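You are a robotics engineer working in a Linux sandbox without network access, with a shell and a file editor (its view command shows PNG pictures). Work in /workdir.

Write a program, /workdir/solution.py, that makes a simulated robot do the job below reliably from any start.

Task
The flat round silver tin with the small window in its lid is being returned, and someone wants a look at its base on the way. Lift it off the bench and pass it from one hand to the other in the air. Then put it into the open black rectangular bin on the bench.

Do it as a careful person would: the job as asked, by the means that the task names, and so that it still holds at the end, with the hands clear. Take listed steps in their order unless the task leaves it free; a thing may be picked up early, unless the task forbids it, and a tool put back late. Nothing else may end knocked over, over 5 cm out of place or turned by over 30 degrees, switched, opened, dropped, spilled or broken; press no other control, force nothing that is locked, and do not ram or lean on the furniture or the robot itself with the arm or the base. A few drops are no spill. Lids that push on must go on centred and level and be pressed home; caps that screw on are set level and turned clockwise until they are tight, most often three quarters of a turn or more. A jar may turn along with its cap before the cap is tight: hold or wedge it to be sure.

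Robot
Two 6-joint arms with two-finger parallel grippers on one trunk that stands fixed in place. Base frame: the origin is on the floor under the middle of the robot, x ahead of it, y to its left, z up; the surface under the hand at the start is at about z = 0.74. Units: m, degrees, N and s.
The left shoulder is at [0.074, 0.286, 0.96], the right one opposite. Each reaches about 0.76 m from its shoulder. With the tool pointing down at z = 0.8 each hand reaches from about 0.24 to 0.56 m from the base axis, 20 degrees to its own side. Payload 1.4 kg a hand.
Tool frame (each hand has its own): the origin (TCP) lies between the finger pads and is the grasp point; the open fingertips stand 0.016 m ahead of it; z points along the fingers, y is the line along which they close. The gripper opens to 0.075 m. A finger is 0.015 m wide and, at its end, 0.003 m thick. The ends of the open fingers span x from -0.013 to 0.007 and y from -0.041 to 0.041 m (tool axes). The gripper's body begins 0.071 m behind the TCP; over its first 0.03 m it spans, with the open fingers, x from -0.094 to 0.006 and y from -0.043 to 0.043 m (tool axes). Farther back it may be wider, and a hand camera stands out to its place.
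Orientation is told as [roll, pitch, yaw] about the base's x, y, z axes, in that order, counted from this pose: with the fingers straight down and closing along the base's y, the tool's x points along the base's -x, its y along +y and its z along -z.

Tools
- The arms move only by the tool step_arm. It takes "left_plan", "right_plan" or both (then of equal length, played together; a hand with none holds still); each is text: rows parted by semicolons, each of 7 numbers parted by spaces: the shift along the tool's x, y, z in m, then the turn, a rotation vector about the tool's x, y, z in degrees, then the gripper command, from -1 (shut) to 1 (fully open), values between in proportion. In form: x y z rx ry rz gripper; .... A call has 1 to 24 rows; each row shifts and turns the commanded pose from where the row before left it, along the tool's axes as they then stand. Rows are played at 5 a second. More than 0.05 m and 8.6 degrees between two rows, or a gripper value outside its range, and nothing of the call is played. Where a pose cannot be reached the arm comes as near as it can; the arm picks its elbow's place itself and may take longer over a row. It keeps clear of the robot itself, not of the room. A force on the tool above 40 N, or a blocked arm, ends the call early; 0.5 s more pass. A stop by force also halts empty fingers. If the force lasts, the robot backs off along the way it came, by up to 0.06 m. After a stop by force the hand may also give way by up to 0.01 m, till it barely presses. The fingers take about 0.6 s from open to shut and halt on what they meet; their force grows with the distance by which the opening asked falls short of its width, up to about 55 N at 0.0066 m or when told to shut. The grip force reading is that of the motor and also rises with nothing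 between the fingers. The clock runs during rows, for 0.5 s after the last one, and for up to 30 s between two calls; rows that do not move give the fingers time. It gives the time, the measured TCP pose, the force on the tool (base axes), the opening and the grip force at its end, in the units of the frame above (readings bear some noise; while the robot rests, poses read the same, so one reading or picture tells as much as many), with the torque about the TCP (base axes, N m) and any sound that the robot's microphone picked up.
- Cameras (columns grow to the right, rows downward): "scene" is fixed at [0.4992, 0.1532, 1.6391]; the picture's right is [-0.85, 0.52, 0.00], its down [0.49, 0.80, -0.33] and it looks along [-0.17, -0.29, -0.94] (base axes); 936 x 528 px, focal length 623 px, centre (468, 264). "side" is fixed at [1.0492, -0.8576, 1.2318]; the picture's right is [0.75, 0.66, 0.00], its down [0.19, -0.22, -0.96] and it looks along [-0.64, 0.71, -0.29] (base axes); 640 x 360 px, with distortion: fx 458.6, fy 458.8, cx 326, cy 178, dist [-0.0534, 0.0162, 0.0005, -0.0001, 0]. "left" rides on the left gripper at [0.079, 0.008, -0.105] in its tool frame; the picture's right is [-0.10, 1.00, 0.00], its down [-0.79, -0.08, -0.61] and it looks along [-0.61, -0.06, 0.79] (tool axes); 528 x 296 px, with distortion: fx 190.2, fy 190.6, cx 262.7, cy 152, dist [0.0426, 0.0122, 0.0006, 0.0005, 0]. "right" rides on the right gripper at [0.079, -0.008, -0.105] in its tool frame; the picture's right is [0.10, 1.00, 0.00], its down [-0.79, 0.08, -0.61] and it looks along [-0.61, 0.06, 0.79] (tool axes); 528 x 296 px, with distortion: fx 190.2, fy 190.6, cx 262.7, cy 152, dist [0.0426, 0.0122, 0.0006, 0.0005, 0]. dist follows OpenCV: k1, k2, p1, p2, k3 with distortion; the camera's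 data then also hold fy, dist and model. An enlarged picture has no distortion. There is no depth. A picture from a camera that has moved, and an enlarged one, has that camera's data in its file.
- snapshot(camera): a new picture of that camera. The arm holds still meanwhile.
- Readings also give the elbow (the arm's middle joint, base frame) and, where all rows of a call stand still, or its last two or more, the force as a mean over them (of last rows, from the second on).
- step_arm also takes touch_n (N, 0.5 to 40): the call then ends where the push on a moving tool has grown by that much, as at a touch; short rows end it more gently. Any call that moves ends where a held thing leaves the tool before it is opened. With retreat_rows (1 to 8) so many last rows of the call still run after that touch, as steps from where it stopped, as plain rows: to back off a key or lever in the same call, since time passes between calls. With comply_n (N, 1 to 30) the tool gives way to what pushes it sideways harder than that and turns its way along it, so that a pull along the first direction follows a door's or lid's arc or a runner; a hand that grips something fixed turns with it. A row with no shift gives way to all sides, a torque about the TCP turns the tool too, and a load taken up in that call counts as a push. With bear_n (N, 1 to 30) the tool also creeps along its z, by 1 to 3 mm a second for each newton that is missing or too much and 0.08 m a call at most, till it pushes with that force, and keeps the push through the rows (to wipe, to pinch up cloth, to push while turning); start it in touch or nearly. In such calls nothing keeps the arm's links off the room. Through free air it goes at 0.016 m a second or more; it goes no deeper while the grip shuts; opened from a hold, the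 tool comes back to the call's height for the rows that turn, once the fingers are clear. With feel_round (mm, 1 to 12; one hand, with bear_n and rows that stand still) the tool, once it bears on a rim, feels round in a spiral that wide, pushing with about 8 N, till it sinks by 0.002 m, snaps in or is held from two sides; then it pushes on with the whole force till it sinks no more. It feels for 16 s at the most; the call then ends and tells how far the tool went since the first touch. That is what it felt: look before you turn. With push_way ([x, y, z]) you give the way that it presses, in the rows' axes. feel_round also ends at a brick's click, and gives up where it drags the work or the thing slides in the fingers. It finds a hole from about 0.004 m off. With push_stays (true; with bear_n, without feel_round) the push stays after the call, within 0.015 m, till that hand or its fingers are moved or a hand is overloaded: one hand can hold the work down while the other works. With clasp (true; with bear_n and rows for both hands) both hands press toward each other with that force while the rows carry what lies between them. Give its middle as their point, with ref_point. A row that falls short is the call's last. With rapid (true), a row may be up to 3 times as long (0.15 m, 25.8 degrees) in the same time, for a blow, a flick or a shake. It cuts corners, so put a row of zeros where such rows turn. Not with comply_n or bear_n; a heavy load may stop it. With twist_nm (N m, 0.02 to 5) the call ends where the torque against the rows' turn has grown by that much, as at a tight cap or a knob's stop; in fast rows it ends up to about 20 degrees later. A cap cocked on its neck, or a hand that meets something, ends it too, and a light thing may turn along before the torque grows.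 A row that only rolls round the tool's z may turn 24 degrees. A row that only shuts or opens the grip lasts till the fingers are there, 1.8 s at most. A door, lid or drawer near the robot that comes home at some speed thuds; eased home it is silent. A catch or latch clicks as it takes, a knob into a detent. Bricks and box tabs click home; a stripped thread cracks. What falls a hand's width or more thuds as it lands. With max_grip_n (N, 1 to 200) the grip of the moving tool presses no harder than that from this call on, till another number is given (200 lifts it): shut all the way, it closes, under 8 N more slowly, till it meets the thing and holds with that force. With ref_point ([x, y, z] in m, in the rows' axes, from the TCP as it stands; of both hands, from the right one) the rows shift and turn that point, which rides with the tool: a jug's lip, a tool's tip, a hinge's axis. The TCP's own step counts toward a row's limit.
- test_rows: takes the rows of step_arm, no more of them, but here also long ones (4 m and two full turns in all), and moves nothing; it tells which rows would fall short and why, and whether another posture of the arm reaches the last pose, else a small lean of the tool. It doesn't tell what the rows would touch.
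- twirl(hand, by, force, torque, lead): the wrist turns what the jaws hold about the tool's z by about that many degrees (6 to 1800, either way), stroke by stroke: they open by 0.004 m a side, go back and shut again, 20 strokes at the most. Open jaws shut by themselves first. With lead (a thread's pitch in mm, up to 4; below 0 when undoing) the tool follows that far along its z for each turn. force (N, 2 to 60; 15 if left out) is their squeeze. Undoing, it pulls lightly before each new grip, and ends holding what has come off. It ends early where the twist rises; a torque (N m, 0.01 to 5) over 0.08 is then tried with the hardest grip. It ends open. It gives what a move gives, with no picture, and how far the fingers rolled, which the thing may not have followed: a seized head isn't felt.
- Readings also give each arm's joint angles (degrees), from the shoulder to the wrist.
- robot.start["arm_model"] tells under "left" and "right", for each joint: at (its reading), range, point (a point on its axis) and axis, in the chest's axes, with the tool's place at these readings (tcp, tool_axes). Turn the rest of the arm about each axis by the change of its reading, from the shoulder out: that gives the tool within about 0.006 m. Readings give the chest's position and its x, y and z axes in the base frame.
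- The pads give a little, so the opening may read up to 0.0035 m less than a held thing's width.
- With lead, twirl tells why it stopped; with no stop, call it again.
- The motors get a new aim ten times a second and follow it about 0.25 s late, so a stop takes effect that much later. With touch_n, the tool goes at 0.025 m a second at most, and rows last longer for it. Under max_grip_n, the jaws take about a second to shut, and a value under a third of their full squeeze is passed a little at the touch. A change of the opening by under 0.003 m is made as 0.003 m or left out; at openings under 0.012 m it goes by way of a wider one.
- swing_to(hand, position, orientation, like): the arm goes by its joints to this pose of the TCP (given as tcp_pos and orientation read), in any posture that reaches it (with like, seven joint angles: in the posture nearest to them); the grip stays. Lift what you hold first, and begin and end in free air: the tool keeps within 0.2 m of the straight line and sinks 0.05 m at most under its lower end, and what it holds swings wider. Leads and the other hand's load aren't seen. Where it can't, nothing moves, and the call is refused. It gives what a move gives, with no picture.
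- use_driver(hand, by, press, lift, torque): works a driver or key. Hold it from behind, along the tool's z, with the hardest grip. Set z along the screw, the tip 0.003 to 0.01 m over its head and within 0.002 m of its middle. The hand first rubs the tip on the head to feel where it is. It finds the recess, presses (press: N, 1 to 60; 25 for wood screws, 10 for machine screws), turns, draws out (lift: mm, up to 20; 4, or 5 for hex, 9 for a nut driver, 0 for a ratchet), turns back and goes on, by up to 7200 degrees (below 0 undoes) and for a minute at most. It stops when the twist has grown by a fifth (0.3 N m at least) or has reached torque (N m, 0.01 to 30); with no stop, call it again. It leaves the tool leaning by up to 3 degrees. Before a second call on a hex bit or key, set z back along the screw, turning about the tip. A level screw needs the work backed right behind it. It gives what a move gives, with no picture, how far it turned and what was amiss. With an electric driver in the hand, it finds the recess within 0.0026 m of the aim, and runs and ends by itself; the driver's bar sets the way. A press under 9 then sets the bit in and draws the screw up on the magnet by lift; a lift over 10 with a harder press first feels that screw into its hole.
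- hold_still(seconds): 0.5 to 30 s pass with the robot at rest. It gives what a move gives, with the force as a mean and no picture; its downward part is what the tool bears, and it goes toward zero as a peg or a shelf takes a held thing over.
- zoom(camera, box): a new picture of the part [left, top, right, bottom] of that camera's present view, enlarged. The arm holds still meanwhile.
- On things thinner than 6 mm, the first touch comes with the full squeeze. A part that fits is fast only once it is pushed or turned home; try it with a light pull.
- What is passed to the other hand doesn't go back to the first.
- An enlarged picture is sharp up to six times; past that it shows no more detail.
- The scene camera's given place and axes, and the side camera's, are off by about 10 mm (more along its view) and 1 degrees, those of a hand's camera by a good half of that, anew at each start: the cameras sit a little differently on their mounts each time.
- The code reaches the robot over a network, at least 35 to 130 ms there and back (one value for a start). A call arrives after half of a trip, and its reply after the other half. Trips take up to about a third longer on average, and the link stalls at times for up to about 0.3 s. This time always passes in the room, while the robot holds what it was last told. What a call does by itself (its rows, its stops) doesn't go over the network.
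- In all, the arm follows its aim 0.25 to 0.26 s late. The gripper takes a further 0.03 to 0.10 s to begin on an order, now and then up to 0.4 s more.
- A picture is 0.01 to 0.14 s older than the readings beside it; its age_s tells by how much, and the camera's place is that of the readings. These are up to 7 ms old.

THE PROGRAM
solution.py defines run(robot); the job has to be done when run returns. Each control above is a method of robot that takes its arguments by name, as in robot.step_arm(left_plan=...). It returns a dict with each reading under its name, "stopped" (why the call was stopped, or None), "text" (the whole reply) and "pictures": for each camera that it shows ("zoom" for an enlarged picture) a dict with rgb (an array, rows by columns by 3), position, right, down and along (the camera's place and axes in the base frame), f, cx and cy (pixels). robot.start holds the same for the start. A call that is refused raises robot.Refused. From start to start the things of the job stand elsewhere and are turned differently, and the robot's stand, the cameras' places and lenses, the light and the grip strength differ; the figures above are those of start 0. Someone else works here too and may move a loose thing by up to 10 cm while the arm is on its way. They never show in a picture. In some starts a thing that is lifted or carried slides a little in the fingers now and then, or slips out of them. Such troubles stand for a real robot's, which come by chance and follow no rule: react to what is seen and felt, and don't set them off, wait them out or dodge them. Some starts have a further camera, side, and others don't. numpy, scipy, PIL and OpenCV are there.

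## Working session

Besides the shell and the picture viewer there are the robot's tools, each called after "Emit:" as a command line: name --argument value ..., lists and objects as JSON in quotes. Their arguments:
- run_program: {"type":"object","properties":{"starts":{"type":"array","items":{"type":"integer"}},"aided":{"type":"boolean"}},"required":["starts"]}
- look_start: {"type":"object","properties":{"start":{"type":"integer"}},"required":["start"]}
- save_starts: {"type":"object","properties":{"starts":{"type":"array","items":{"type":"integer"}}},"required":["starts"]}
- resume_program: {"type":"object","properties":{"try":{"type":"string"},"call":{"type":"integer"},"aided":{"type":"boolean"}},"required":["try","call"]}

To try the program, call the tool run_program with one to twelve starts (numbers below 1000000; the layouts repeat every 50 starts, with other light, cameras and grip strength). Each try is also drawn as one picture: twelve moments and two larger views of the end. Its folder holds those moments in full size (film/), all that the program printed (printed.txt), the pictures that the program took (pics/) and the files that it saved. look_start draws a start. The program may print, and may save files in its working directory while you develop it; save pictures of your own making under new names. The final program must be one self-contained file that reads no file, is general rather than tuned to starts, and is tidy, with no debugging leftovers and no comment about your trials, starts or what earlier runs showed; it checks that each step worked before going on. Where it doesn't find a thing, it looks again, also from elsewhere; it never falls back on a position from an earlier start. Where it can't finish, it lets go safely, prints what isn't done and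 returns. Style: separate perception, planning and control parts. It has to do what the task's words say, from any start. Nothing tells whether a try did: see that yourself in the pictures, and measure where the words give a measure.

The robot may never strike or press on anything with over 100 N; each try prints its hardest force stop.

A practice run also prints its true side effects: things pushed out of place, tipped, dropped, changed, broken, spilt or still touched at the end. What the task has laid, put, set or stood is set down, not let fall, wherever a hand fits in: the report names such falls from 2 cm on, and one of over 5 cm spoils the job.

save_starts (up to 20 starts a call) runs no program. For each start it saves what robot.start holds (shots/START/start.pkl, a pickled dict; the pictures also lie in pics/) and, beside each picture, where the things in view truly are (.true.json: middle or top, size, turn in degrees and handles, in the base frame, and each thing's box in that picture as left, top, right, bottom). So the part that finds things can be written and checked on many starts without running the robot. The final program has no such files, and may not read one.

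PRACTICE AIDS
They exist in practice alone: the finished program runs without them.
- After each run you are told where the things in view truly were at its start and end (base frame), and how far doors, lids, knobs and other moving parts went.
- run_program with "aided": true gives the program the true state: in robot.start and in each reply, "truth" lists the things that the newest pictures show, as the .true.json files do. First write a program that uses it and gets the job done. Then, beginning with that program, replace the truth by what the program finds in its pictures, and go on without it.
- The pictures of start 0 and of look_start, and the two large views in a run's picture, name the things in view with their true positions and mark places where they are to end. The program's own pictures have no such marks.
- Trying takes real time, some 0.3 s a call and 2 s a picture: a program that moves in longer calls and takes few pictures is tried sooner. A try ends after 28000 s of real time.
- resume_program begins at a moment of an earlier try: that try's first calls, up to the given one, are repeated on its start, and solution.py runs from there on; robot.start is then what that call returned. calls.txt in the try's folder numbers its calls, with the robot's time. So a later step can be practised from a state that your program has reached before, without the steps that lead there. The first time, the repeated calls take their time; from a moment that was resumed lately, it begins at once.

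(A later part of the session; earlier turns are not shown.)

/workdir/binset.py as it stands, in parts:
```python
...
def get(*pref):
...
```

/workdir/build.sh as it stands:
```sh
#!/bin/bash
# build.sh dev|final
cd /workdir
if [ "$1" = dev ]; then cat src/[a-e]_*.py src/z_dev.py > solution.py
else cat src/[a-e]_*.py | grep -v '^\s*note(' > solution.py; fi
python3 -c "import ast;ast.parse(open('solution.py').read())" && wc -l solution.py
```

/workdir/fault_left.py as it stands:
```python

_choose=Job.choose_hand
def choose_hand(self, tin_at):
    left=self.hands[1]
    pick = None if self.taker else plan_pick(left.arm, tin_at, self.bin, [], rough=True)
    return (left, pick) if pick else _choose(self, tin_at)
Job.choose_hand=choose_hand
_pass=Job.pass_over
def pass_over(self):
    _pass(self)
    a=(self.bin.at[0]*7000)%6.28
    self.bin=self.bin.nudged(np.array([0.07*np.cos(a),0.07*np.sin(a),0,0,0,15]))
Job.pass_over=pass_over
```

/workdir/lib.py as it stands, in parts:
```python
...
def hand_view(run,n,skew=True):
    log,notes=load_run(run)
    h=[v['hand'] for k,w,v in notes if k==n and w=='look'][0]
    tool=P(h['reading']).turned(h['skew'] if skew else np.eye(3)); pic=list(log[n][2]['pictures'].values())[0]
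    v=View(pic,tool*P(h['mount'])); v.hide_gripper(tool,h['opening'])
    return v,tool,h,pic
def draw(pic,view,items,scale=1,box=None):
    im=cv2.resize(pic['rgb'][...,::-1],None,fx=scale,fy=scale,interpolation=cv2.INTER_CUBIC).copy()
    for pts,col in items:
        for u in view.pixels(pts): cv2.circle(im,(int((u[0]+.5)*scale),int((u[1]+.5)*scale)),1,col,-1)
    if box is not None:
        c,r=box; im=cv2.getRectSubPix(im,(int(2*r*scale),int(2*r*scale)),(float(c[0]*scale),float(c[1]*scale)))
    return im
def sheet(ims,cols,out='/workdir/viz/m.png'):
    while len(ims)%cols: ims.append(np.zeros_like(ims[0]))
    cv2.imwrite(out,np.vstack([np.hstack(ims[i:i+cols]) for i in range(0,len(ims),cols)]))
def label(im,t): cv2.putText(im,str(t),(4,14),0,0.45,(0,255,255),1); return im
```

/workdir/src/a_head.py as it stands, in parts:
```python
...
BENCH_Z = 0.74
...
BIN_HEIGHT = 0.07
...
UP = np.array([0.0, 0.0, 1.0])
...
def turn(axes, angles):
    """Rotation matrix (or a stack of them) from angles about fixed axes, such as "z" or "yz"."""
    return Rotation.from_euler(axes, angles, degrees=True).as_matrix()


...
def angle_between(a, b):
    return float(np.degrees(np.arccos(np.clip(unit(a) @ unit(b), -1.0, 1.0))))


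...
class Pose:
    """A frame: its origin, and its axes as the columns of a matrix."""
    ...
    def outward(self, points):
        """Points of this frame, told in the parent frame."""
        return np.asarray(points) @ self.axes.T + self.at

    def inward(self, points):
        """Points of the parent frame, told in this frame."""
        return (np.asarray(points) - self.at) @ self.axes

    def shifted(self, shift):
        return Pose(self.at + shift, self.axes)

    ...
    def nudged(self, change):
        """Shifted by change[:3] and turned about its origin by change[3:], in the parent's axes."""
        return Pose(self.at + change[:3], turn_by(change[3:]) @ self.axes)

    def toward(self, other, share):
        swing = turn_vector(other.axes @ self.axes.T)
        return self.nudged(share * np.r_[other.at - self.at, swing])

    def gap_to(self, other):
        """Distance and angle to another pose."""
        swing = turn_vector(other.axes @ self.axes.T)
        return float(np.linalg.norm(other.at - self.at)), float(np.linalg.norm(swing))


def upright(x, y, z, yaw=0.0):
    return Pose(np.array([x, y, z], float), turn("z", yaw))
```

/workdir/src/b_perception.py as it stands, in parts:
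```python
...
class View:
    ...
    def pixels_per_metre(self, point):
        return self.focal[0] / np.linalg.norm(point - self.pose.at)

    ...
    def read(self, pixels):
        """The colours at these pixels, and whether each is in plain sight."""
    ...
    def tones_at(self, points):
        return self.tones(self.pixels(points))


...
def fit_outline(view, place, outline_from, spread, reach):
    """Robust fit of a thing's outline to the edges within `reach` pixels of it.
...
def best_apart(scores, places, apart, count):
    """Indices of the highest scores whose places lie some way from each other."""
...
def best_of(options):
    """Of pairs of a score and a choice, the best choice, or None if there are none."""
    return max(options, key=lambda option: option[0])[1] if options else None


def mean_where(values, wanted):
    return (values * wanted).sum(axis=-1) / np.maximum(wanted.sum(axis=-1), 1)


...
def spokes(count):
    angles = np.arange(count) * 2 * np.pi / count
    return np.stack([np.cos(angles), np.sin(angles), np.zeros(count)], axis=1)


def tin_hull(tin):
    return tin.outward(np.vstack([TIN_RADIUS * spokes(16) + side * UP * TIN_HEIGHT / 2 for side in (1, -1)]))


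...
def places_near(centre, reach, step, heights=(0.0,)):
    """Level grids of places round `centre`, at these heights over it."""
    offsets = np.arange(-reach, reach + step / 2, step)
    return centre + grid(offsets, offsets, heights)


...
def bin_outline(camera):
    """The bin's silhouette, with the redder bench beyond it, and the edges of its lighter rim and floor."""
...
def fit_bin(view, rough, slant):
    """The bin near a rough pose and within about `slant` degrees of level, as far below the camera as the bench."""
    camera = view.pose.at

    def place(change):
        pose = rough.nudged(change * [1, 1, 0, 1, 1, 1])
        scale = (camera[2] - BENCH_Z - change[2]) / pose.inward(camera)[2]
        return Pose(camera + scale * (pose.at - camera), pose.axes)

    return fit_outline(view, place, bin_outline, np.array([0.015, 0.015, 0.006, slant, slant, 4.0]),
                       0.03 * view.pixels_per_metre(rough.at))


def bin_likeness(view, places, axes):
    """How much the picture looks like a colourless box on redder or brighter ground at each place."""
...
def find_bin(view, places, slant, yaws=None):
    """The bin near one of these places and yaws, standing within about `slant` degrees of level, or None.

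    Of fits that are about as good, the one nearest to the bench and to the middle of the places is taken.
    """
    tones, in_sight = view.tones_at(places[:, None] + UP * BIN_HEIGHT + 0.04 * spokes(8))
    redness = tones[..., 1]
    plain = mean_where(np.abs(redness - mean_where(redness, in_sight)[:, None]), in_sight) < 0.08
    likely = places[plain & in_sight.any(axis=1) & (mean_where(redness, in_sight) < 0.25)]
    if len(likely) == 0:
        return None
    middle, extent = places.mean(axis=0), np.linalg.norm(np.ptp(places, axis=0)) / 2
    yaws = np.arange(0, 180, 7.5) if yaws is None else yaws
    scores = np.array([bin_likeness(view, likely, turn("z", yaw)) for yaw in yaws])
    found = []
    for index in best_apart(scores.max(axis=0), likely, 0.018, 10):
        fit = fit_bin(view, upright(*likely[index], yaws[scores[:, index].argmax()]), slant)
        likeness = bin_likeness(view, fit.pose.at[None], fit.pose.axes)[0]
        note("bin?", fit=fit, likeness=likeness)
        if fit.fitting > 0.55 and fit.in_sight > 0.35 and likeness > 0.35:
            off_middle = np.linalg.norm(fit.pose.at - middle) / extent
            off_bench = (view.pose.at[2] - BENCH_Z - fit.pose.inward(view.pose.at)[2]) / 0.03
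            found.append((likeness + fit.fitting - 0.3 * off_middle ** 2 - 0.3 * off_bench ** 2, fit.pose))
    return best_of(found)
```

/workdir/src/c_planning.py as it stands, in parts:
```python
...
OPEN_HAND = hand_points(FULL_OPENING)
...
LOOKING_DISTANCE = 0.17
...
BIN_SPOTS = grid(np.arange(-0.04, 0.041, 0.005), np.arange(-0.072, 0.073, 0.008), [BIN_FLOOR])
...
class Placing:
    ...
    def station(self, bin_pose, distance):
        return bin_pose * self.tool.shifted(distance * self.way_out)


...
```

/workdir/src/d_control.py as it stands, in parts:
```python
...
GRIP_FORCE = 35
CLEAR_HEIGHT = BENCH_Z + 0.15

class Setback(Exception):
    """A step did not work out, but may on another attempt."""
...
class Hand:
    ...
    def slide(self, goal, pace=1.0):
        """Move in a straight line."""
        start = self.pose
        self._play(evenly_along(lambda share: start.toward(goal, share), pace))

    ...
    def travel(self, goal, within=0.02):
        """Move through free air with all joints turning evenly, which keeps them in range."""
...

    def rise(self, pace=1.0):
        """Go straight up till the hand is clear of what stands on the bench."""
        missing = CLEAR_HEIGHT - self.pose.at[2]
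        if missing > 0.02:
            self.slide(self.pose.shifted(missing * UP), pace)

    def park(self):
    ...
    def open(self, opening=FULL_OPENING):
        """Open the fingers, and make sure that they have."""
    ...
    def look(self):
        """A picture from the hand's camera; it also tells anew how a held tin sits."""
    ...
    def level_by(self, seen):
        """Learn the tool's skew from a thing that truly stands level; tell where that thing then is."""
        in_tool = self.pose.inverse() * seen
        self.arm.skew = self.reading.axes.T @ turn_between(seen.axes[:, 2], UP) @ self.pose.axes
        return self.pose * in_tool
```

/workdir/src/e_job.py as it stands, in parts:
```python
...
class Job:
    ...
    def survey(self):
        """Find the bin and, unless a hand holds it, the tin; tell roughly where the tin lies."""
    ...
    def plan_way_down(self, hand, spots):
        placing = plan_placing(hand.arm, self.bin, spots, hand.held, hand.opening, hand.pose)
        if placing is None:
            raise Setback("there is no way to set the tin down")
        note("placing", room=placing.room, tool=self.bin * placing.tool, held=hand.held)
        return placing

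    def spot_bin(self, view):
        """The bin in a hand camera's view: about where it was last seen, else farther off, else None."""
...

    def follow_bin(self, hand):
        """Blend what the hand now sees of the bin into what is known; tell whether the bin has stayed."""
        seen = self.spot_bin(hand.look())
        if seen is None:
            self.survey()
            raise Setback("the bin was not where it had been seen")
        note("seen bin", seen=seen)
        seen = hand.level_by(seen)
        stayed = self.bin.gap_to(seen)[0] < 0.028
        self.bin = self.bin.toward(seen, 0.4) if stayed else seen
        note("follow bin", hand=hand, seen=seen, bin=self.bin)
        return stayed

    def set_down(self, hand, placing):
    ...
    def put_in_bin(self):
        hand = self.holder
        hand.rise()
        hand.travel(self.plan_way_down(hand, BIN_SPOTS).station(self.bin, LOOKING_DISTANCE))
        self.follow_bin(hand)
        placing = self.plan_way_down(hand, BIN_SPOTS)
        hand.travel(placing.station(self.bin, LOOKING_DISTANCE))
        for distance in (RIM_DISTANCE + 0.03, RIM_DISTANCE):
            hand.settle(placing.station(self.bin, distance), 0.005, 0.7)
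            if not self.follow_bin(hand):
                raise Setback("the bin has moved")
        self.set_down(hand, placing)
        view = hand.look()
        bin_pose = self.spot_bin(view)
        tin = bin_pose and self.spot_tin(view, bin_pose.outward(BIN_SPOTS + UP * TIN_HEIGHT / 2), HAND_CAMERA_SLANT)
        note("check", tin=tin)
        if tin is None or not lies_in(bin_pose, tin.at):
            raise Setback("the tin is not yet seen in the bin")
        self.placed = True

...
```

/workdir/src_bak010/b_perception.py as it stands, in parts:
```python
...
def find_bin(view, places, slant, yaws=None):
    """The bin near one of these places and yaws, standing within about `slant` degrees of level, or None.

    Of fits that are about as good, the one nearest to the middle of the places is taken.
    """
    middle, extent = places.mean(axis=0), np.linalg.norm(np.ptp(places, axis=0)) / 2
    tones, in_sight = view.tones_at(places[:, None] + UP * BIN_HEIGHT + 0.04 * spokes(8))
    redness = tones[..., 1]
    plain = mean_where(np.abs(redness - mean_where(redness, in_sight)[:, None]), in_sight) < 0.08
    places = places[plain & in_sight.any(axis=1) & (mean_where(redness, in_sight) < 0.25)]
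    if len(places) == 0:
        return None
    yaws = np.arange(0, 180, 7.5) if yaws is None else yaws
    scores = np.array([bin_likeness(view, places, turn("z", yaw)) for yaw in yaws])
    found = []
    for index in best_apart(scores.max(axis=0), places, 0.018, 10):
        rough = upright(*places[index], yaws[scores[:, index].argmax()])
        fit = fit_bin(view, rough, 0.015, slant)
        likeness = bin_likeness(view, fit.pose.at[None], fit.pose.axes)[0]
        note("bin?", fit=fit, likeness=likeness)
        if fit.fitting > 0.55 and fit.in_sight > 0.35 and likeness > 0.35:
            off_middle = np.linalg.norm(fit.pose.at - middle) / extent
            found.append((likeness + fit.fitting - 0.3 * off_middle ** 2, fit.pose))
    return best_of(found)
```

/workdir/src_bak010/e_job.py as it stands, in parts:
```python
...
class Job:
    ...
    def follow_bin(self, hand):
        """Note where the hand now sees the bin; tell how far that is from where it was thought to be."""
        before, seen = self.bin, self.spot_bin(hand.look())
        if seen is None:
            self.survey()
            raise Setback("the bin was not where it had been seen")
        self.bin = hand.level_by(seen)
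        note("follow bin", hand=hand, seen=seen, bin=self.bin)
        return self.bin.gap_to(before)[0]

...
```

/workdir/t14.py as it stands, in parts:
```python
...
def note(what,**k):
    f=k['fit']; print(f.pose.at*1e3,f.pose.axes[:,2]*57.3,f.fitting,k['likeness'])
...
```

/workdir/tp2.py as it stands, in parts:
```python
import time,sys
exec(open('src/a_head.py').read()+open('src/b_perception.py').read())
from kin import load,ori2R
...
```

View /workdir/viz/m.png

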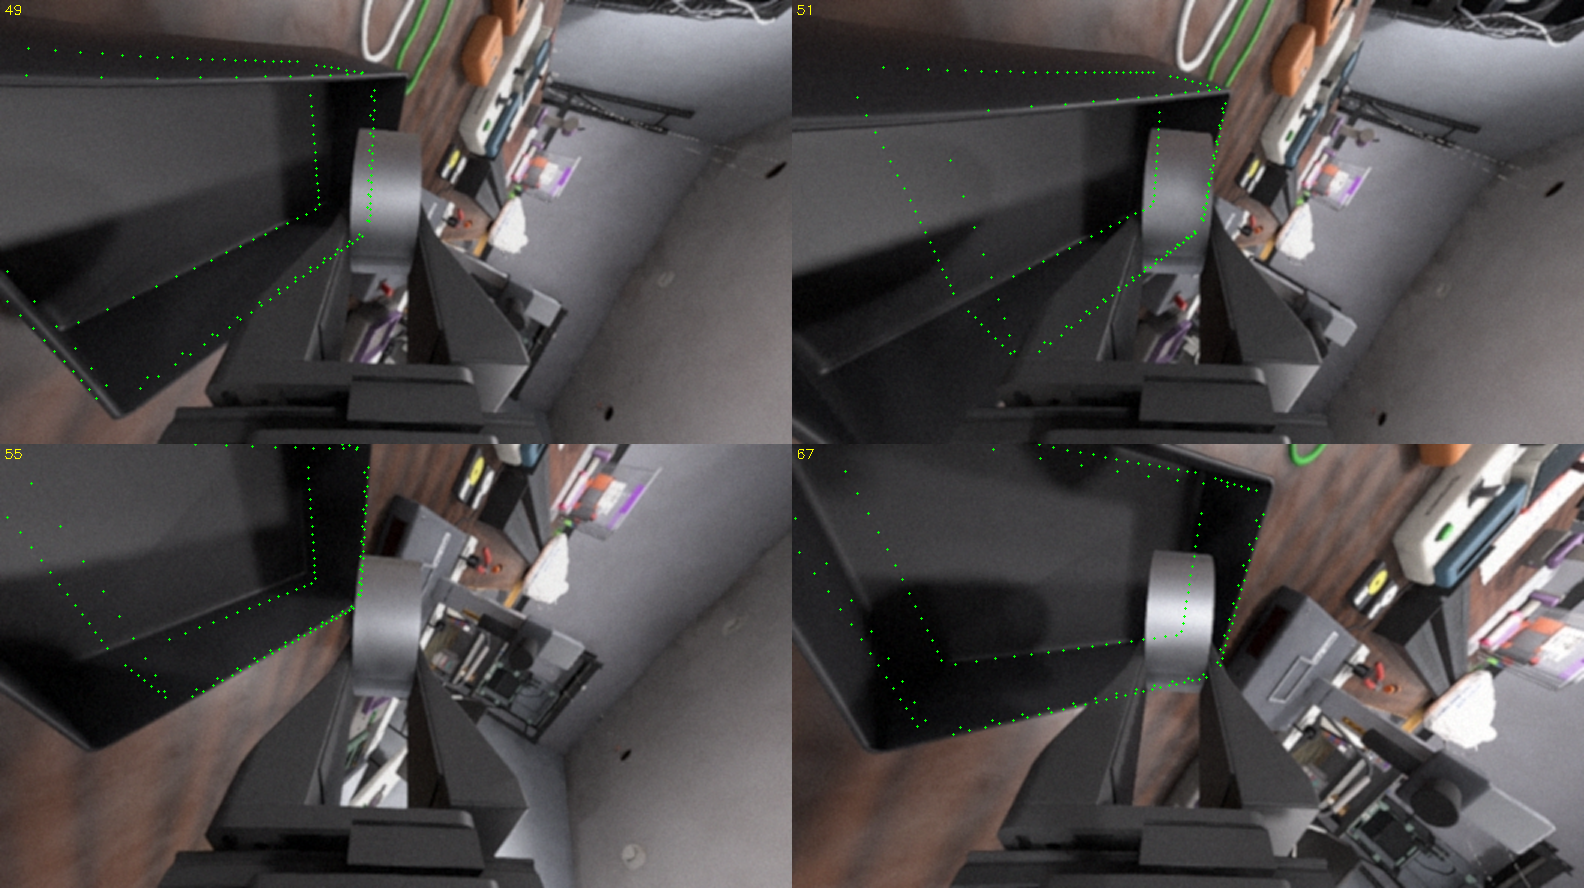

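```bash
cd /workdir && cat > t44.py <<'E'
from binset import *
import pickle
cases=get('009','010','011','014','015'); 
# first look flag
first={}
for c in cases: first.setdefault(c[0],c[1])
cases=[c for c in cases if c[1]-first[c[0]]<14]
print(len(cases))
def fitb(view, rough, slant, ground, sig):
    camera = view.pose.at
    def place(change):
        pose = rough.nudged(change * [1, 1, 0, 1, 1, 1])
        scale = (camera[2] - ground - change[2]) / pose.inward(camera)[2]
        return Pose(camera + scale * (pose.at - camera), pose.axes)
    return fit_outline(view, place, bin_outline, np.array([0.015, 0.015, sig, slant, slant, 4.0]), 0.03 * view.pixels_per_metre(rough.at))
def findb(view, places, slant, yaws, sig, pen, count):
    tones, in_sight = view.tones_at(places[:, None] + UP * BIN_HEIGHT + 0.04 * spokes(8))
    redness = tones[..., 1]
    plain = mean_where(np.abs(redness - mean_where(redness, in_sight)[:, None]), in_sight) < 0.08
    likely = places[plain & in_sight.any(axis=1) & (mean_where(redness, in_sight) < 0.25)]
    if len(likely) == 0: return None
    middle, extent = places.mean(axis=0), np.linalg.norm(np.ptp(places, axis=0)) / 2
    scores = np.array([bin_likeness(view, likely, turn("z", yaw)) for yaw in yaws])
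    found = []
    for z in np.unique(likely[:,2]):
      for index in best_apart(scores.max(axis=0)*(likely[:,2]==z), likely, 0.018, count):
        fit = fitb(view, upright(*likely[index], yaws[scores[:, index].argmax()]), slant, z, sig)
        likeness = bin_likeness(view, fit.pose.at[None], fit.pose.axes)[0]
        if fit.fitting > 0.55 and fit.in_sight > 0.35 and likeness > 0.35:
            off_middle = np.linalg.norm((fit.pose.at - middle)[:2]) / extent
            off_bench = (view.pose.at[2] - middle[2] - fit.pose.inward(view.pose.at)[2]) / 0.03
            found.append((likeness + fit.fitting - 0.3 * off_middle ** 2 - pen * off_bench ** 2, fit.pose))
    return best_of(found)
def ev(heights,sig,pen,count,dz,which):
    rng=np.random.default_rng(1); E=[];t0=time.time(); C=[c for c in cases if (c[1]==first[c[0]])==which]
    for run,k,v,tin,tb,tt in C:
        o,dy=rng.uniform(-.018,.018,3)*[1,1,0],rng.uniform(-3,3)
        b=np.array(tb['centre'])*[1,1,0]+[0,0,.74]
        err=tin.at-np.array(tt['centre'])
        p=findb(v,places_near(b+o+err*[1,1,0 if which and dz==0 else 1]-UP*dz,0.05,0.01,heights),5.0,tb['yaw']+dy+np.arange(-8,9,4),sig,pen,count)
        E.append((p.inward(tin.at)-upright(*b,tb['yaw']).inward(tt['centre']))*1e3 if p else [999]*3)
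    n=np.linalg.norm(E,axis=1); E=np.array(E); ok=n<20
    print(heights,sig,pen,count,'dz',dz,'first' if which else 'later','n',len(n),'none',(n>900).sum(),'bad',((n>15)&(n<900)).sum(),'med %.1f'%np.median(n),'mean',E[ok].mean(0).round(1).tolist(),'std',E[ok].std(0).round(1).tolist(),[(C[i][0][1:3]+'_'+C[i][0][9:],C[i][1],int(n[i])) for i in np.argsort(-n)[:4]],'%.2fs'%((time.time()-t0)/len(E)),flush=True)
if __name__=='__main__':
    which=sys.argv[1]=='1'
    for dz in (0,0.028,-0.02):
        ev([0.],0.006,0.3,10,dz,which)
        ev([0.],0.014,0.15,10,dz,which)
        ev([-.018,0.,.018],0.007,0.15,5,dz,which)
E
(python3 t44.py 1 > /tmp/a1 2>&1 & python3 t44.py 0 > /tmp/a0 2>&1; wait; cat /tmp/a1 /tmp/a0)
```

```text
129
[0.0] 0.006 0.3 10 dz 0 first n 39 none 0 bad 3 med 4.1 mean [-0.1, 0.7, 0.5] std [3.9, 3.6, 3.5] [('15_9', 45, 27), ('09_19', 58, 18), ('15_47', 46, 16), ('11_27', 48, 13)] 0.54s
[0.0] 0.014 0.15 10 dz 0 first n 39 none 0 bad 3 med 5.3 mean [-0.1, 0.4, 0.8] std [2.6, 4.1, 3.8] [('15_25', 46, 63), ('15_9', 45, 22), ('15_47', 46, 15), ('10_15', 44, 14)] 0.59s
[-0.018, 0.0, 0.018] 0.007 0.15 5 dz 0 first n 39 none 0 bad 4 med 4.2 mean [1.0, 0.0, 2.0] std [4.8, 3.9, 4.4] [('10_15', 44, 22), ('11_20', 72, 19), ('11_27', 48, 17), ('15_47', 46, 16)] 0.80s
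[0.0] 0.006 0.3 10 dz 0.028 first n 39 none 1 bad 28 med 20.4 mean [-0.2, 0.9, 10.0] std [4.9, 6.5, 5.5] [('14_48', 81, 1730), ('09_5', 40, 67), ('15_25', 46, 64), ('15_9', 45, 40)] 0.53s
[0.0] 0.014 0.15 10 dz 0.028 first n 39 none 0 bad 8 med 5.1 mean [-0.6, 0.7, 2.0] std [2.8, 3.9, 3.9] [('15_25', 46, 68), ('09_5', 40, 59), ('11_27', 48, 49), ('10_15', 44, 23)] 0.55s
[-0.018, 0.0, 0.018] 0.007 0.15 5 dz 0.028 first n 39 none 0 bad 7 med 5.4 mean [0.1, -0.1, 3.5] std [2.9, 4.2, 5.4] [('15_25', 46, 67), ('10_15', 44, 24), ('15_47', 46, 21), ('09_45', 57, 18)] 0.83s
[0.0] 0.006 0.3 10 dz -0.02 first n 39 none 1 bad 12 med 6.2 mean [1.2, 1.0, -2.7] std [5.3, 3.6, 1.9] [('09_25', 56, 1730), ('10_18', 48, 49), ('15_25', 46, 46), ('15_9', 45, 35)] 0.52s
[0.0] 0.014 0.15 10 dz -0.02 first n 39 none 1 bad 0 med 3.1 mean [0.4, 0.4, -0.7] std [2.8, 3.8, 2.3] [('15_47', 46, 1730), ('11_17', 43, 14), ('10_15', 44, 14), ('11_27', 48, 11)] 0.60s
[-0.018, 0.0, 0.018] 0.007 0.15 5 dz -0.02 first n 39 none 0 bad 4 med 3.3 mean [0.2, 0.4, -0.5] std [3.2, 3.7, 2.8] [('15_25', 46, 45), ('09_18', 43, 27), ('11_20', 72, 23), ('15_47', 46, 21)] 1.05s
129
[0.0] 0.006 0.3 10 dz 0 later n 90 none 2 bad 5 med 3.0 mean [0.5, 0.0, 0.2] std [2.8, 4.4, 2.6] [('10_14', 47, 1730), ('15_47', 51, 1730), ('15_47', 49, 34), ('10_18', 53, 28)] 0.57s
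[0.0] 0.014 0.15 10 dz 0 later n 90 none 3 bad 2 med 2.8 mean [0.5, 0.0, 0.1] std [2.5, 4.4, 2.7] [('11_27', 60, 1730), ('11_27', 57, 1730), ('15_47', 51, 1730), ('10_18', 53, 33)] 0.55s
[-0.018, 0.0, 0.018] 0.007 0.15 5 dz 0 later n 90 none 2 bad 6 med 3.7 mean [0.5, 0.1, 1.7] std [2.8, 4.6, 3.8] [('15_47', 51, 1730), ('15_47', 49, 1730), ('09_18', 53, 20), ('11_27', 57, 19)] 0.86s
[0.0] 0.006 0.3 10 dz 0.028 later n 90 none 19 bad 50 med 24.9 mean [-0.4, 1.0, 11.3] std [3.1, 6.9, 4.4] [('09_21', 49, 1730), ('10_15', 56, 1730), ('10_15', 53, 1730), ('10_15', 49, 1730)] 0.68s
[0.0] 0.014 0.15 10 dz 0.028 later n 90 none 3 bad 24 med 7.9 mean [0.0, 0.6, 3.9] std [2.2, 4.8, 5.5] [('10_15', 53, 1730), ('14_46', 63, 1730), ('15_47', 51, 1730), ('11_27', 57, 57)] 0.63s
[-0.018, 0.0, 0.018] 0.007 0.15 5 dz 0.028 later n 90 none 1 bad 16 med 5.7 mean [0.0, 0.1, 3.6] std [2.5, 5.0, 5.2] [('15_47', 51, 1730), ('11_27', 54, 52), ('14_48', 85, 44), ('11_30', 48, 43)] 0.92s
[0.0] 0.006 0.3 10 dz -0.02 later n 90 none 41 bad 15 med 30.4 mean [-0.5, 0.4, -2.8] std [3.5, 5.0, 2.8] [('09_25', 62, 1730), ('09_43', 57, 1730), ('09_25', 60, 1730), ('10_15', 49, 1730)] 0.73s
[0.0] 0.014 0.15 10 dz -0.02 later n 90 none 8 bad 4 med 3.3 mean [0.2, 0.1, -0.9] std [2.8, 3.8, 2.3] [('09_25', 62, 1730), ('10_15', 56, 1730), ('10_14', 47, 1730), ('09_9', 46, 1730)] 0.62s
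[-0.018, 0.0, 0.018] 0.007 0.15 5 dz -0.02 later n 90 none 2 bad 5 med 3.0 mean [0.4, -0.1, -0.5] std [3.8, 4.5, 2.4] [('15_47', 51, 1730), ('15_47', 49, 1730), ('09_18', 53, 20), ('14_44', 46, 17)] 0.80s
```

```bash
cd /workdir && cat > t45.py <<'E'
from t44 import *
ims=[]
for a in sys.argv[1:]:
    r,k=a.split(':'); run,k,v,tin,tb,tt=[c for c in cases if c[0]==r and c[1]==int(k)][0]
    b=np.array(tb['centre'])*[1,1,0]+[0,0,.74]; err=tin.at-np.array(tt['centre'])
    pic=dict(hand_view(run,k)[3]); pic['rgb']=(255*(pic['rgb']/255.)**0.6).astype(np.uint8)
    items=[]
    for sig,col,bb in ((0.014,(0,255,0),b),(0.003,(0,0,255),b+err)):
        p=findb(v,places_near(bb+err*[1,1,0]*(sig>.01),0.05 if sig>.01 else 0.02,0.01),5.0,tb['yaw']+np.arange(-8,9,4),sig,0.15,10)
        if p is None: print(a,sig,None); continue
        f=fitb(v,p,5.0,p.at[2],0.005)
        print(a,sig,(p.inward(tin.at)-upright(*b,tb['yaw']).inward(tt['centre']))*1e3,'%.2f %.2f %.2f'%(f.in_sight,f.fitting,bin_likeness(v,p.at[None],p.axes)[0]),'tilt',angle_between(p.axes[:,2],UP))
        items.append((p.outward(bin_outline(p.inward(v.pose.at)).points),col))
    ims.append(label(draw(pic,v,items,1.5),a))
sheet(ims,2)
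E
python3 t45.py 015_start25:46 015_start9:45 015_start47:46 015_start47:51 010_start18:53 011_start27:57
```

```text
129
015_start25:46 0.014 [-1.  5.  3.] 0.60 0.58 0.68 tilt 4.324159177492167
015_start25:46 0.003 [-4. 13. -3.] 0.60 0.63 0.68 tilt 6.23149241893162
015_start9:45 0.014 [-0. -4. -1.] 0.54 0.75 0.61 tilt 4.7151010672607105
015_start9:45 0.003 [-4.  0. -1.] 0.54 0.72 0.62 tilt 3.2656113060828416
015_start47:46 0.014 [ 3. -3. 14.] 0.73 0.59 0.89 tilt 6.332272388660203
015_start47:46 0.003 [ 5. -8. -1.] 0.72 0.58 0.83 tilt 2.1283512678909178
015_start47:51 0.014 None
015_start47:51 0.003 None
010_start18:53 0.014 [-0.  8.  8.] 0.57 0.72 0.43 tilt 2.520206397022299
010_start18:53 0.003 [4. 9. 4.] 0.57 0.71 0.41 tilt 1.773643987952912
011_start27:57 0.014 [2. 4. 5.] 0.43 0.67 0.39 tilt 1.1419797712269024
011_start27:57 0.003 [ 1. -5.  5.] 0.51 0.48 0.46 tilt 3.588119310462343
```

View /workdir/viz/m.png

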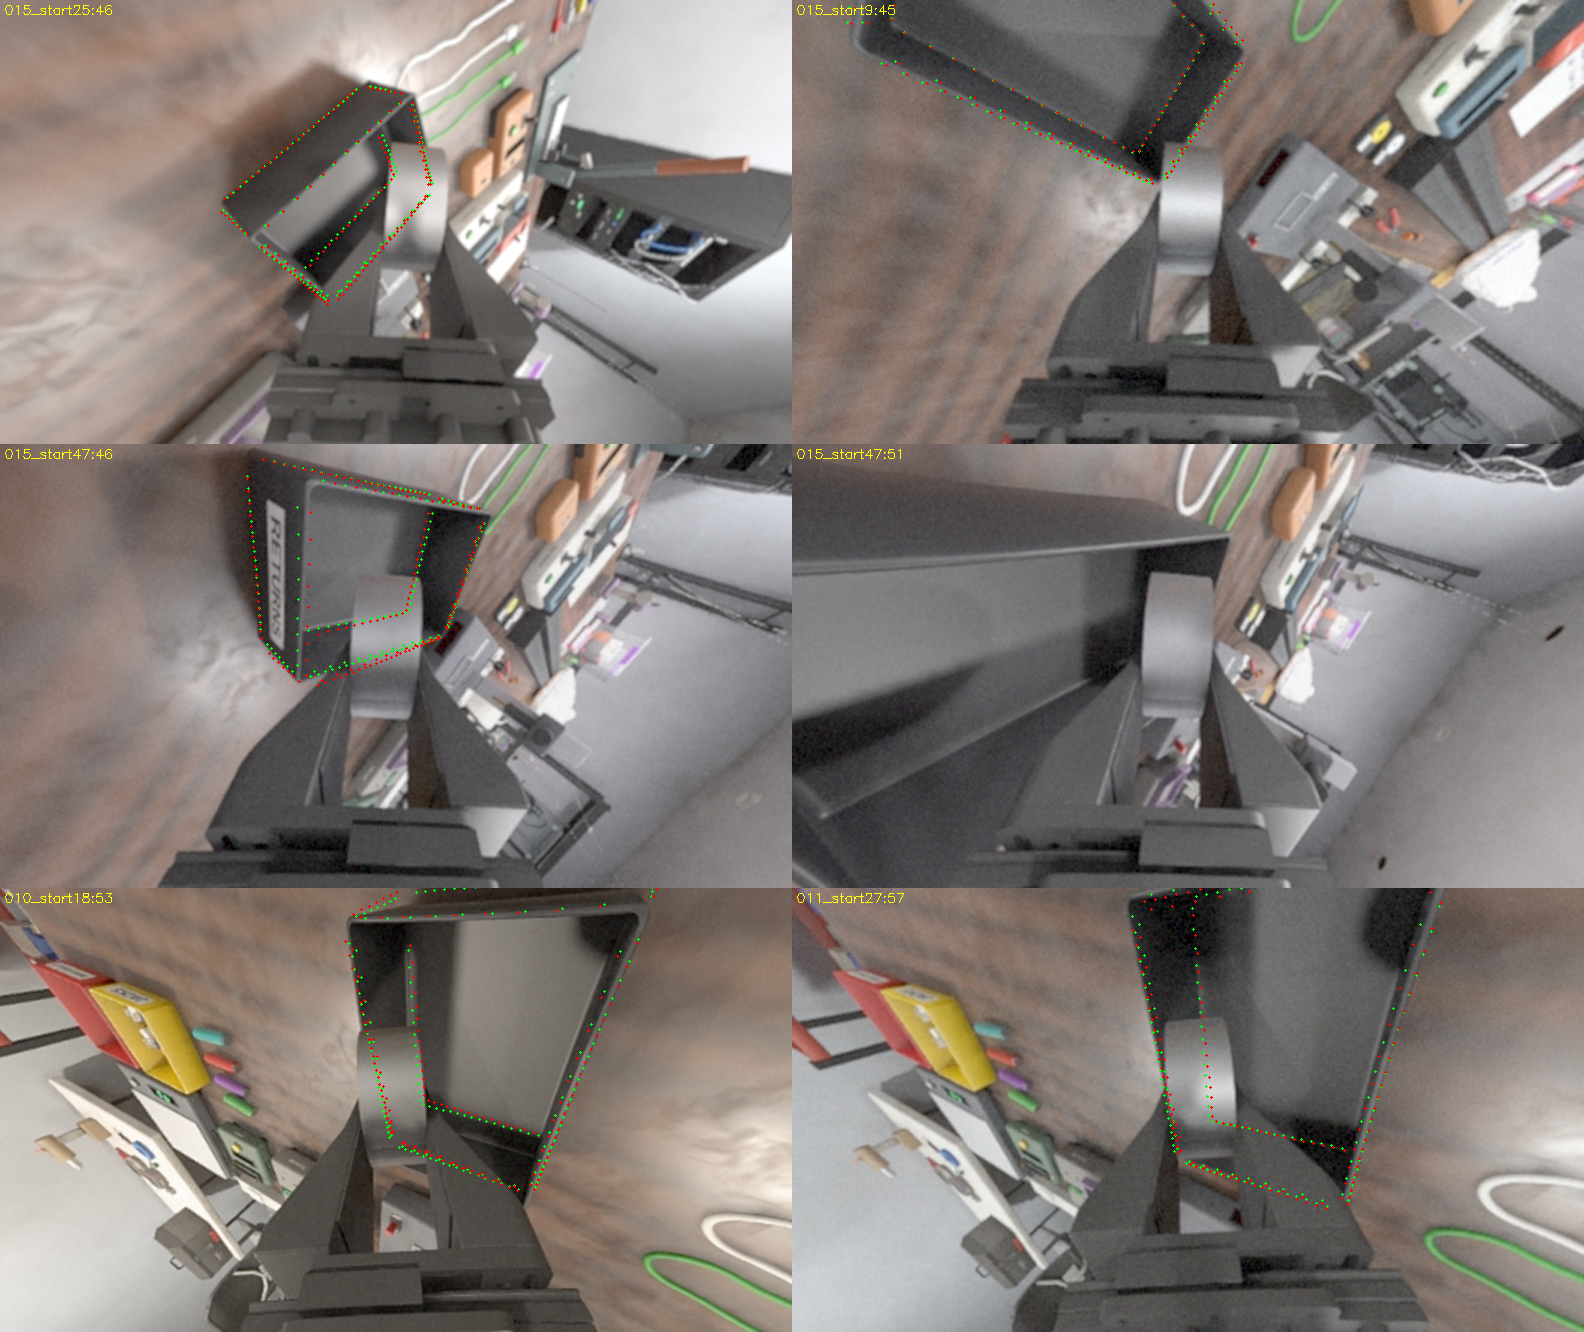

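```bash
cd /workdir && cp -r src src_bak015 && python3 - <<'E'
import re
def sub(f,a,b):
    s=open(f).read(); assert s.count(a)==1,(f,a,s.count(a)); open(f,'w').write(s.replace(a,b))
sub('src/b_perception.py','''    """The bin near a rough pose and within about `slant` degrees of level, as far below the camera as the bench."""''',
'''    """The bin near a rough pose, within about `slant` degrees of level and about as far below the camera."""''')
sub('src/b_perception.py','scale = (camera[2] - BENCH_Z - change[2]) / pose.inward(camera)[2]','scale = (camera[2] - rough.at[2] - change[2]) / pose.inward(camera)[2]')
sub('src/b_perception.py','np.array([0.015, 0.015, 0.006, slant, slant, 4.0])','np.array([0.015, 0.015, 0.012, slant, slant, 4.0])')
sub('src/b_perception.py','''the one nearest to the bench and to the middle of the places is taken.''','''the one nearest to the middle of the places is taken.''')
sub('src/b_perception.py','''            off_middle = np.linalg.norm(fit.pose.at - middle) / extent
            off_bench = (view.pose.at[2] - BENCH_Z - fit.pose.inward(view.pose.at)[2]) / 0.03
            found.append((likeness + fit.fitting - 0.3 * off_middle ** 2 - 0.3 * off_bench ** 2, fit.pose))''',
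'''            aside = np.linalg.norm((fit.pose.at - middle)[:2]) / extent
            above = (view.pose.at[2] - middle[2] - fit.pose.inward(view.pose.at)[2]) / 0.03
            found.append((likeness + fit.fitting - 0.3 * aside ** 2 - 0.2 * above ** 2, fit.pose))''')
sub('src/d_control.py','CLEAR_HEIGHT = BENCH_Z + 0.15','CLEAR_HEIGHT = BENCH_Z + BIN_HEIGHT + 0.07')
sub('src/d_control.py','''    def rise(self, pace=1.0):
        """Go straight up till the hand is clear of what stands on the bench."""
        missing = CLEAR_HEIGHT - self.pose.at[2]
        if missing > 0.02:
            self.slide(self.pose.shifted(missing * UP), pace)
''','''    def rise(self):
        """Go straight up till the hand, with what it holds, is well above what stands on the bench."""
        body = OPEN_HAND if self.held is None else np.vstack([OPEN_HAND, tin_hull(self.held)])
        missing = CLEAR_HEIGHT - self.pose.outward(body)[:, 2].min()
        if missing > 0.015:
            self.slide(self.pose.shifted(missing * UP), 0.7)
''')
sub('src/e_job.py','''    def follow_bin(self, hand):
        """Blend what the hand now sees of the bin into what is known; tell whether the bin has stayed."""
        seen = self.spot_bin(hand.look())
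        if seen is None:
            self.survey()
            raise Setback("the bin was not where it had been seen")
        note("seen bin", seen=seen)
        seen = hand.level_by(seen)
        stayed = self.bin.gap_to(seen)[0] < 0.028
        self.bin = self.bin.toward(seen, 0.4) if stayed else seen
        note("follow bin", hand=hand, seen=seen, bin=self.bin)
        return stayed
''','''    def sight_bin(self, hand):
        """From over the bin, or else from higher up, learn where it stands as this hand sees it."""
        self.bin = self.bin.shifted((BENCH_Z - self.bin.at[2]) * UP)
        hand.travel(self.plan_way_down(hand, BIN_SPOTS).station(self.bin, LOOKING_DISTANCE))
        seen = self.spot_bin(hand.look())
        if seen is None:
            hand.slide(hand.pose.shifted(np.array([-0.02, 0.0, 0.06])))
            seen = self.spot_bin(hand.look())
        if seen is None:
            self.survey()
            raise Setback("the bin was not where it had been seen")
        self.bin = self.bin.toward(hand.level_by(seen), 0.8)
        note("follow bin", hand=hand, bin=self.bin)

    def follow_bin(self, hand):
        """Blend what the hand sees of the bin from close by, which may be too little, into what is known."""
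        seen = self.spot_bin(hand.look())
        if seen is None:
            return
        seen = hand.level_by(seen)
        note("follow bin", hand=hand, seen=seen, bin=self.bin)
        if self.bin.gap_to(seen)[0] > 0.03:
            self.bin = seen
            raise Setback("the bin has moved")
        self.bin = self.bin.toward(seen, 0.4)
''')
sub('src/e_job.py','''        hand.travel(self.plan_way_down(hand, BIN_SPOTS).station(self.bin, LOOKING_DISTANCE))
        self.follow_bin(hand)
        placing = self.plan_way_down(hand, BIN_SPOTS)''','''        self.sight_bin(hand)
        placing = self.plan_way_down(hand, BIN_SPOTS)''')
sub('src/e_job.py','''            if not self.follow_bin(hand):
                raise Setback("the bin has moved")
''','''            self.follow_bin(hand)
''')
E
grep -n "SEEMING\|rise(" src/*.py
```

```text
src/d_control.py:111:    def rise(self):
src/d_control.py:119:        self.rise()
src/e_job.py:9:SEEMING_HEIGHTS = (-0.03, -0.015, 0.0, 0.015, 0.03)
src/e_job.py:126:            seen = self.spot_tin(view, places_near(rough, 0.13, 0.005, SEEMING_HEIGHTS), HAND_CAMERA_SLANT)
src/e_job.py:175:        hand.rise()
src/e_job.py:278:        hand.rise()
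```

```bash
cd /workdir && python3 - <<'E'
def sub(f,a,b):
    s=open(f).read(); assert s.count(a)==1,(f,a,s.count(a)); open(f,'w').write(s.replace(a,b))
sub('src/e_job.py','self.bin = self.bin.toward(hand.level_by(seen), 0.8)','self.bin = hand.level_by(seen)')
sub('src/e_job.py','self.bin = self.bin.toward(seen, 0.4)','self.bin = self.bin.toward(seen, 0.45)')
E
./build.sh dev && cat fault_left.py >> solution.py; cat t38.py; cat tp4.py
```

```text
1458 solution.py
from lib import *
import os
np.set_printoptions(precision=0)
A=[];B=[];C=[];D=[];Y=[]
for run in sorted(os.listdir('runs')):
    if not run.startswith(tuple(sys.argv[1:])) or run in ('010_start15','008_start5'): continue
    log,notes=load_run(run)
    su=[(k,x) for k,w,x in notes if w=='size up'][-1]; b=P(su[1]['bin'])
    fb=[(k,x) for k,w,x in notes if w=='follow bin']
    line=run[-7:]; rel=[];tin_e=[]
    for k,x in fb:
        tb,tt=truth(log[k][2],'returns bin'),truth(log[k][2],'desiccant tin')
        if not(tb and tt): continue
        T=upright(*tb['centre'][:2],.74,tb['yaw']); h=x['hand']; tool=P(h['reading']).turned(h['skew']); tin=tool.outward(h['held'][0])
        tin_e.append(tin-tt['centre']); rel.append(((P(x['bin']).at-tin)-(T.at-tt['centre']))@T.axes)
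        last=((b.at-tin)-(T.at-tt['centre']))@T.axes
    if not rel: continue
    A.append(b.at-T.at);B.append(tin_e[-1]);C.append(last);D.append([rel[0],rel[min(1,len(rel)-1)],rel[-1]]); Y.append([(bearing(q.axes[:,0])-tb['yaw']+90)%180-90 for q in (b,P(fb[0][1]['bin']),P(fb[-1][1]['bin']))])
    print((line+' sizeup %s tin %s rel %s | '%(A[-1]*1e3,B[-1]*1e3,last*1e3)+' '.join(str(r*1e3) for r in rel)).replace('.',''))
np.set_printoptions(precision=1)
for n,v in (('sizeup',A),('tin',B),('rel',C),('looks',D)): print(n,np.mean(v,0)*1e3,np.std(v,0)*1e3)
print('yaw',np.std(Y,0))
import lib
from lib import *
np.set_printoptions(precision=0)
N=[]
lib.note=lambda w,**k: N.append((w,k))
lo,hi=int(sys.argv[1]),int(sys.argv[2])
for i in range(lo,hi):
    s,th=load(i); c=np.array(th['desiccant tin']['centre']); b=np.array(th['returns bin']['centre'])*[1,1,0]+[0,0,0.74]; line='%2d'%i
    for cam in ('scene','side'):
        if cam not in s['pictures']: continue
        v=View(s['pictures'][cam],camera_pose(s['pictures'][cam]))
        places=bench_places(0.005,.0125)
        f=find_tin(v,places,1.0,True)
        e=np.linalg.norm((on_bench(v,f.at,.0125)-c)[:2]) if f else None
        if e is None or e>0.05: line+=' %s TIN %s'%(cam,e)
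        pl=bench_places(0.01,0); N.clear(); g=find_bin(v,pl,1.0)
        e=np.linalg.norm((on_bench(v,g.at,0)-b)[:2]) if g else None
        if e is None or e>0.05: line+=' %s BIN %s'%(cam,e)
        elif cam=='scene':
            k=[k for _,k in N if k['fit'].pose is g][0]; dy=(bearing(g.axes[:,0])-th['returns bin']['yaw']+90)%180-90
            if k['fit'].fitting<0.8 or abs(dy)>3: line+=' weak bin %.2f/%.2f dyaw %.1f'%(k['fit'].fitting,k['likeness'],dy)
        far=places[np.linalg.norm(places-c,axis=1)>0.09]
        for w in (True,False):
            N.clear(); f=find_tin(v,far,1.0,w)
            if f: line+=' %s FALSE w%d %s %s'%(cam,w,f.at*1e3,['%.2f/%.2f'%(k['fit'].fitting,k['likeness']) for _,k in N if k['fit'].pose is f])
        N.clear(); g=find_bin(v,pl[np.linalg.norm(pl-b,axis=1)>0.16],1.0)
        if g: line+=' %s FALSEBIN %s %s'%(cam,g.at*1e3,['%.2f/%.2f'%(k['fit'].fitting,k['likeness']) for _,k in N if k['fit'].pose is g])
    if len(line)>2: print(line,flush=True)
```

Emit:
run_program --starts '[47,25,9]' --aided true

```text
start 47: the program ran to its end; ended at 88 s after 64 calls; force stops 0; side effects: none; picture: runs/016_start47/film.png
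truly, at the start (base frame, m): desiccant tin middle [0.551, -0.087, 0.752], turned -65.0 degrees; returns bin middle [0.411, 0.136, 0.775], turned -60.0 degrees; lithium cell middle [0.518, -0.32, 0.749], turned -83.0 degrees; white test lead middle [0.501, 0.374, 0.743]; lithium cell middle [0.562, -0.32, 0.749], turned -88.0 degrees; keystone jack middle [0.516, -0.42, 0.755], turned -98.0 degrees; lithium cell middle [0.606, -0.32, 0.749], turned -93.0 degrees; green test lead middle [0.571, 0.374, 0.743]; keystone jack middle [0.517, -0.451, 0.755], turned -107.0 degrees
truly, at the end (base frame, m): desiccant tin middle [0.452, 0.185, 0.756], turned 174.0 degrees; returns bin middle [0.42, 0.134, 0.775], turned -58.0 degrees; lithium cell middle [0.518, -0.32, 0.749], turned -83.0 degrees; white test lead middle [0.501, 0.374, 0.743]; keystone jack middle [0.516, -0.42, 0.755], turned -98.0 degrees; keystone jack middle [0.517, -0.451, 0.755], turned -107.0 degrees; lithium cell middle [0.562, -0.32, 0.749], turned -88.0 degrees; keystone jack middle [0.521, -0.487, 0.755], turned -114.0 degrees; keystone jack middle [0.568, -0.422, 0.755], turned -108.0 degrees; green test lead middle [0.571, 0.374, 0.743]; keystone jack middle [0.566, -0.455, 0.755], turned -97.0 degrees; jacks bin middle [0.565, -0.46, 0.762], turned -90.0 degrees; lithium cell middle [0.606, -0.32, 0.749], turned -93.0 degrees; keystone jack middle [0.57, -0.491, 0.755], turned -65.0 degrees; green lead first plug middle [0.592, 0.498, 0.746], turned 0.0 degrees; lithium cell middle [0.65, -0.32, 0.749], turned -98.0 degrees
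truly, parts that move: insert press power switch turns from -24 (shut) to 24 (open) degrees: -24 at the start, -24 to -24 on the way, -24 at the end; insert press handle slides from 0 (shut) to 62 (open) mm: -0 at the start, -0 to -0 on the way, -0 at the end; cell tester test button slides from 0 (shut) to 3 (open) mm: -0 at the start, -0 to -0 on the way, -0 at the end; cable tester power switch turns from -24 (shut) to 24 (open) degrees: -24 at the start, -24 to -24 on the way, -24 at the end; label printer print button slides from 0 (shut) to 3 (open) mm: -0 at the start, -0 to -0 on the way, -0 at the end; label printer power switch turns from -24 (shut) to 24 (open) degrees: -24 at the start, -24 to -24 on the way, -24 at the end
Done: the tin was passed from hand to hand and lies in the bin.

start 25: the program ran to its end; ended at 125 s after 94 calls; force stops 0; side effects: none; picture: runs/016_start25/film.png
truly, at the start (base frame, m): desiccant tin middle [0.519, -0.004, 0.752], turned 32.0 degrees; returns bin middle [0.545, 0.188, 0.775], turned -174.0 degrees; white test lead middle [0.501, 0.424, 0.743]; lithium cell middle [0.518, -0.27, 0.749], turned -83.0 degrees; green test lead middle [0.571, 0.424, 0.743]; lithium cell middle [0.562, -0.27, 0.749], turned -88.0 degrees; white lead first plug middle [0.522, 0.548, 0.746], turned 0.0 degrees; white lead second plug middle [0.482, 0.573, 0.746], turned 0.0 degrees; insert press handle middle [0.753, 0.14, 0.957], slid to -0.0 (shut 0.0, open 0.062)
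truly, at the end (base frame, m): desiccant tin middle [0.533, 0.234, 0.756], turned -53.0 degrees; returns bin middle [0.522, 0.175, 0.775], turned -170.0 degrees; keystone jack middle [0.516, -0.37, 0.755], turned -98.0 degrees; white test lead middle [0.501, 0.424, 0.743]; keystone jack middle [0.517, -0.401, 0.755], turned -107.0 degrees; lithium cell middle [0.518, -0.27, 0.749], turned -83.0 degrees; keystone jack middle [0.521, -0.437, 0.755], turned -114.0 degrees; keystone jack middle [0.568, -0.372, 0.755], turned -108.0 degrees; lithium cell middle [0.562, -0.27, 0.749], turned -88.0 degrees; keystone jack middle [0.566, -0.404, 0.755], turned -97.0 degrees; jacks bin middle [0.565, -0.41, 0.762], turned -90.0 degrees; green test lead middle [0.571, 0.424, 0.743]; keystone jack middle [0.57, -0.441, 0.755], turned -65.0 degrees; white lead second plug middle [0.482, 0.573, 0.746], turned 0.0 degrees; lithium cell middle [0.606, -0.27, 0.749], turned -93.0 degrees; white lead first plug middle [0.522, 0.548, 0.746], turned 0.0 degrees
truly, parts that move: insert press handle slides from 0 (shut) to 62 (open) mm: -0 at the start, -0 to -0 on the way, -0 at the end; insert press power switch turns from -24 (shut) to 24 (open) degrees: -24 at the start, -24 to -24 on the way, -24 at the end; label printer print button slides from 0 (shut) to 3 (open) mm: -0 at the start, -0 to -0 on the way, -0 at the end; label printer power switch turns from -24 (shut) to 24 (open) degrees: -24 at the start, -24 to -24 on the way, -24 at the end
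Setback: the tin has moved.
Setback: the right hand can't get to where it is needed.
Setback: the right hand can't get to where it is needed.
Done: the tin was passed from hand to hand and lies in the bin.

start 9: the program ran to its end; ended at 87 s after 62 calls; force stops 0; side effects: none; picture: runs/016_start9/film.png
truly, at the start (base frame, m): desiccant tin middle [0.601, 0.017, 0.752], turned 25.0 degrees; returns bin middle [0.416, 0.194, 0.775], turned 86.0 degrees; white test lead middle [0.551, 0.424, 0.743]; green test lead middle [0.621, 0.424, 0.743]; lithium cell middle [0.568, -0.27, 0.749], turned -83.0 degrees
truly, at the end (base frame, m): desiccant tin middle [0.378, 0.231, 0.756], turned -48.0 degrees; returns bin middle [0.416, 0.194, 0.775], turned 86.0 degrees; keystone jack middle [0.566, -0.37, 0.755], turned -98.0 degrees; lithium cell middle [0.568, -0.27, 0.749], turned -83.0 degrees; keystone jack middle [0.567, -0.401, 0.755], turned -107.0 degrees; white test lead middle [0.551, 0.424, 0.743]; keystone jack middle [0.571, -0.437, 0.755], turned -114.0 degrees; lithium cell middle [0.612, -0.27, 0.749], turned -88.0 degrees; keystone jack middle [0.618, -0.372, 0.755], turned -108.0 degrees; keystone jack middle [0.616, -0.405, 0.755], turned -97.0 degrees; jacks bin middle [0.615, -0.41, 0.762], turned -90.0 degrees; keystone jack middle [0.62, -0.441, 0.755], turned -65.0 degrees; green test lead middle [0.621, 0.424, 0.743]; white lead second plug middle [0.532, 0.573, 0.746], turned 0.0 degrees; lithium cell middle [0.656, -0.27, 0.749], turned -93.0 degrees; white lead first plug middle [0.572, 0.548, 0.746], turned 0.0 degrees
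truly, parts that move: insert press power switch turns from -24 (shut) to 24 (open) degrees: -24 at the start, -24 to -24 on the way, -24 at the end; insert press handle slides from 0 (shut) to 62 (open) mm: -0 at the start, -0 to -0 on the way, -0 at the end
Done: the tin was passed from hand to hand and lies in the bin.
```

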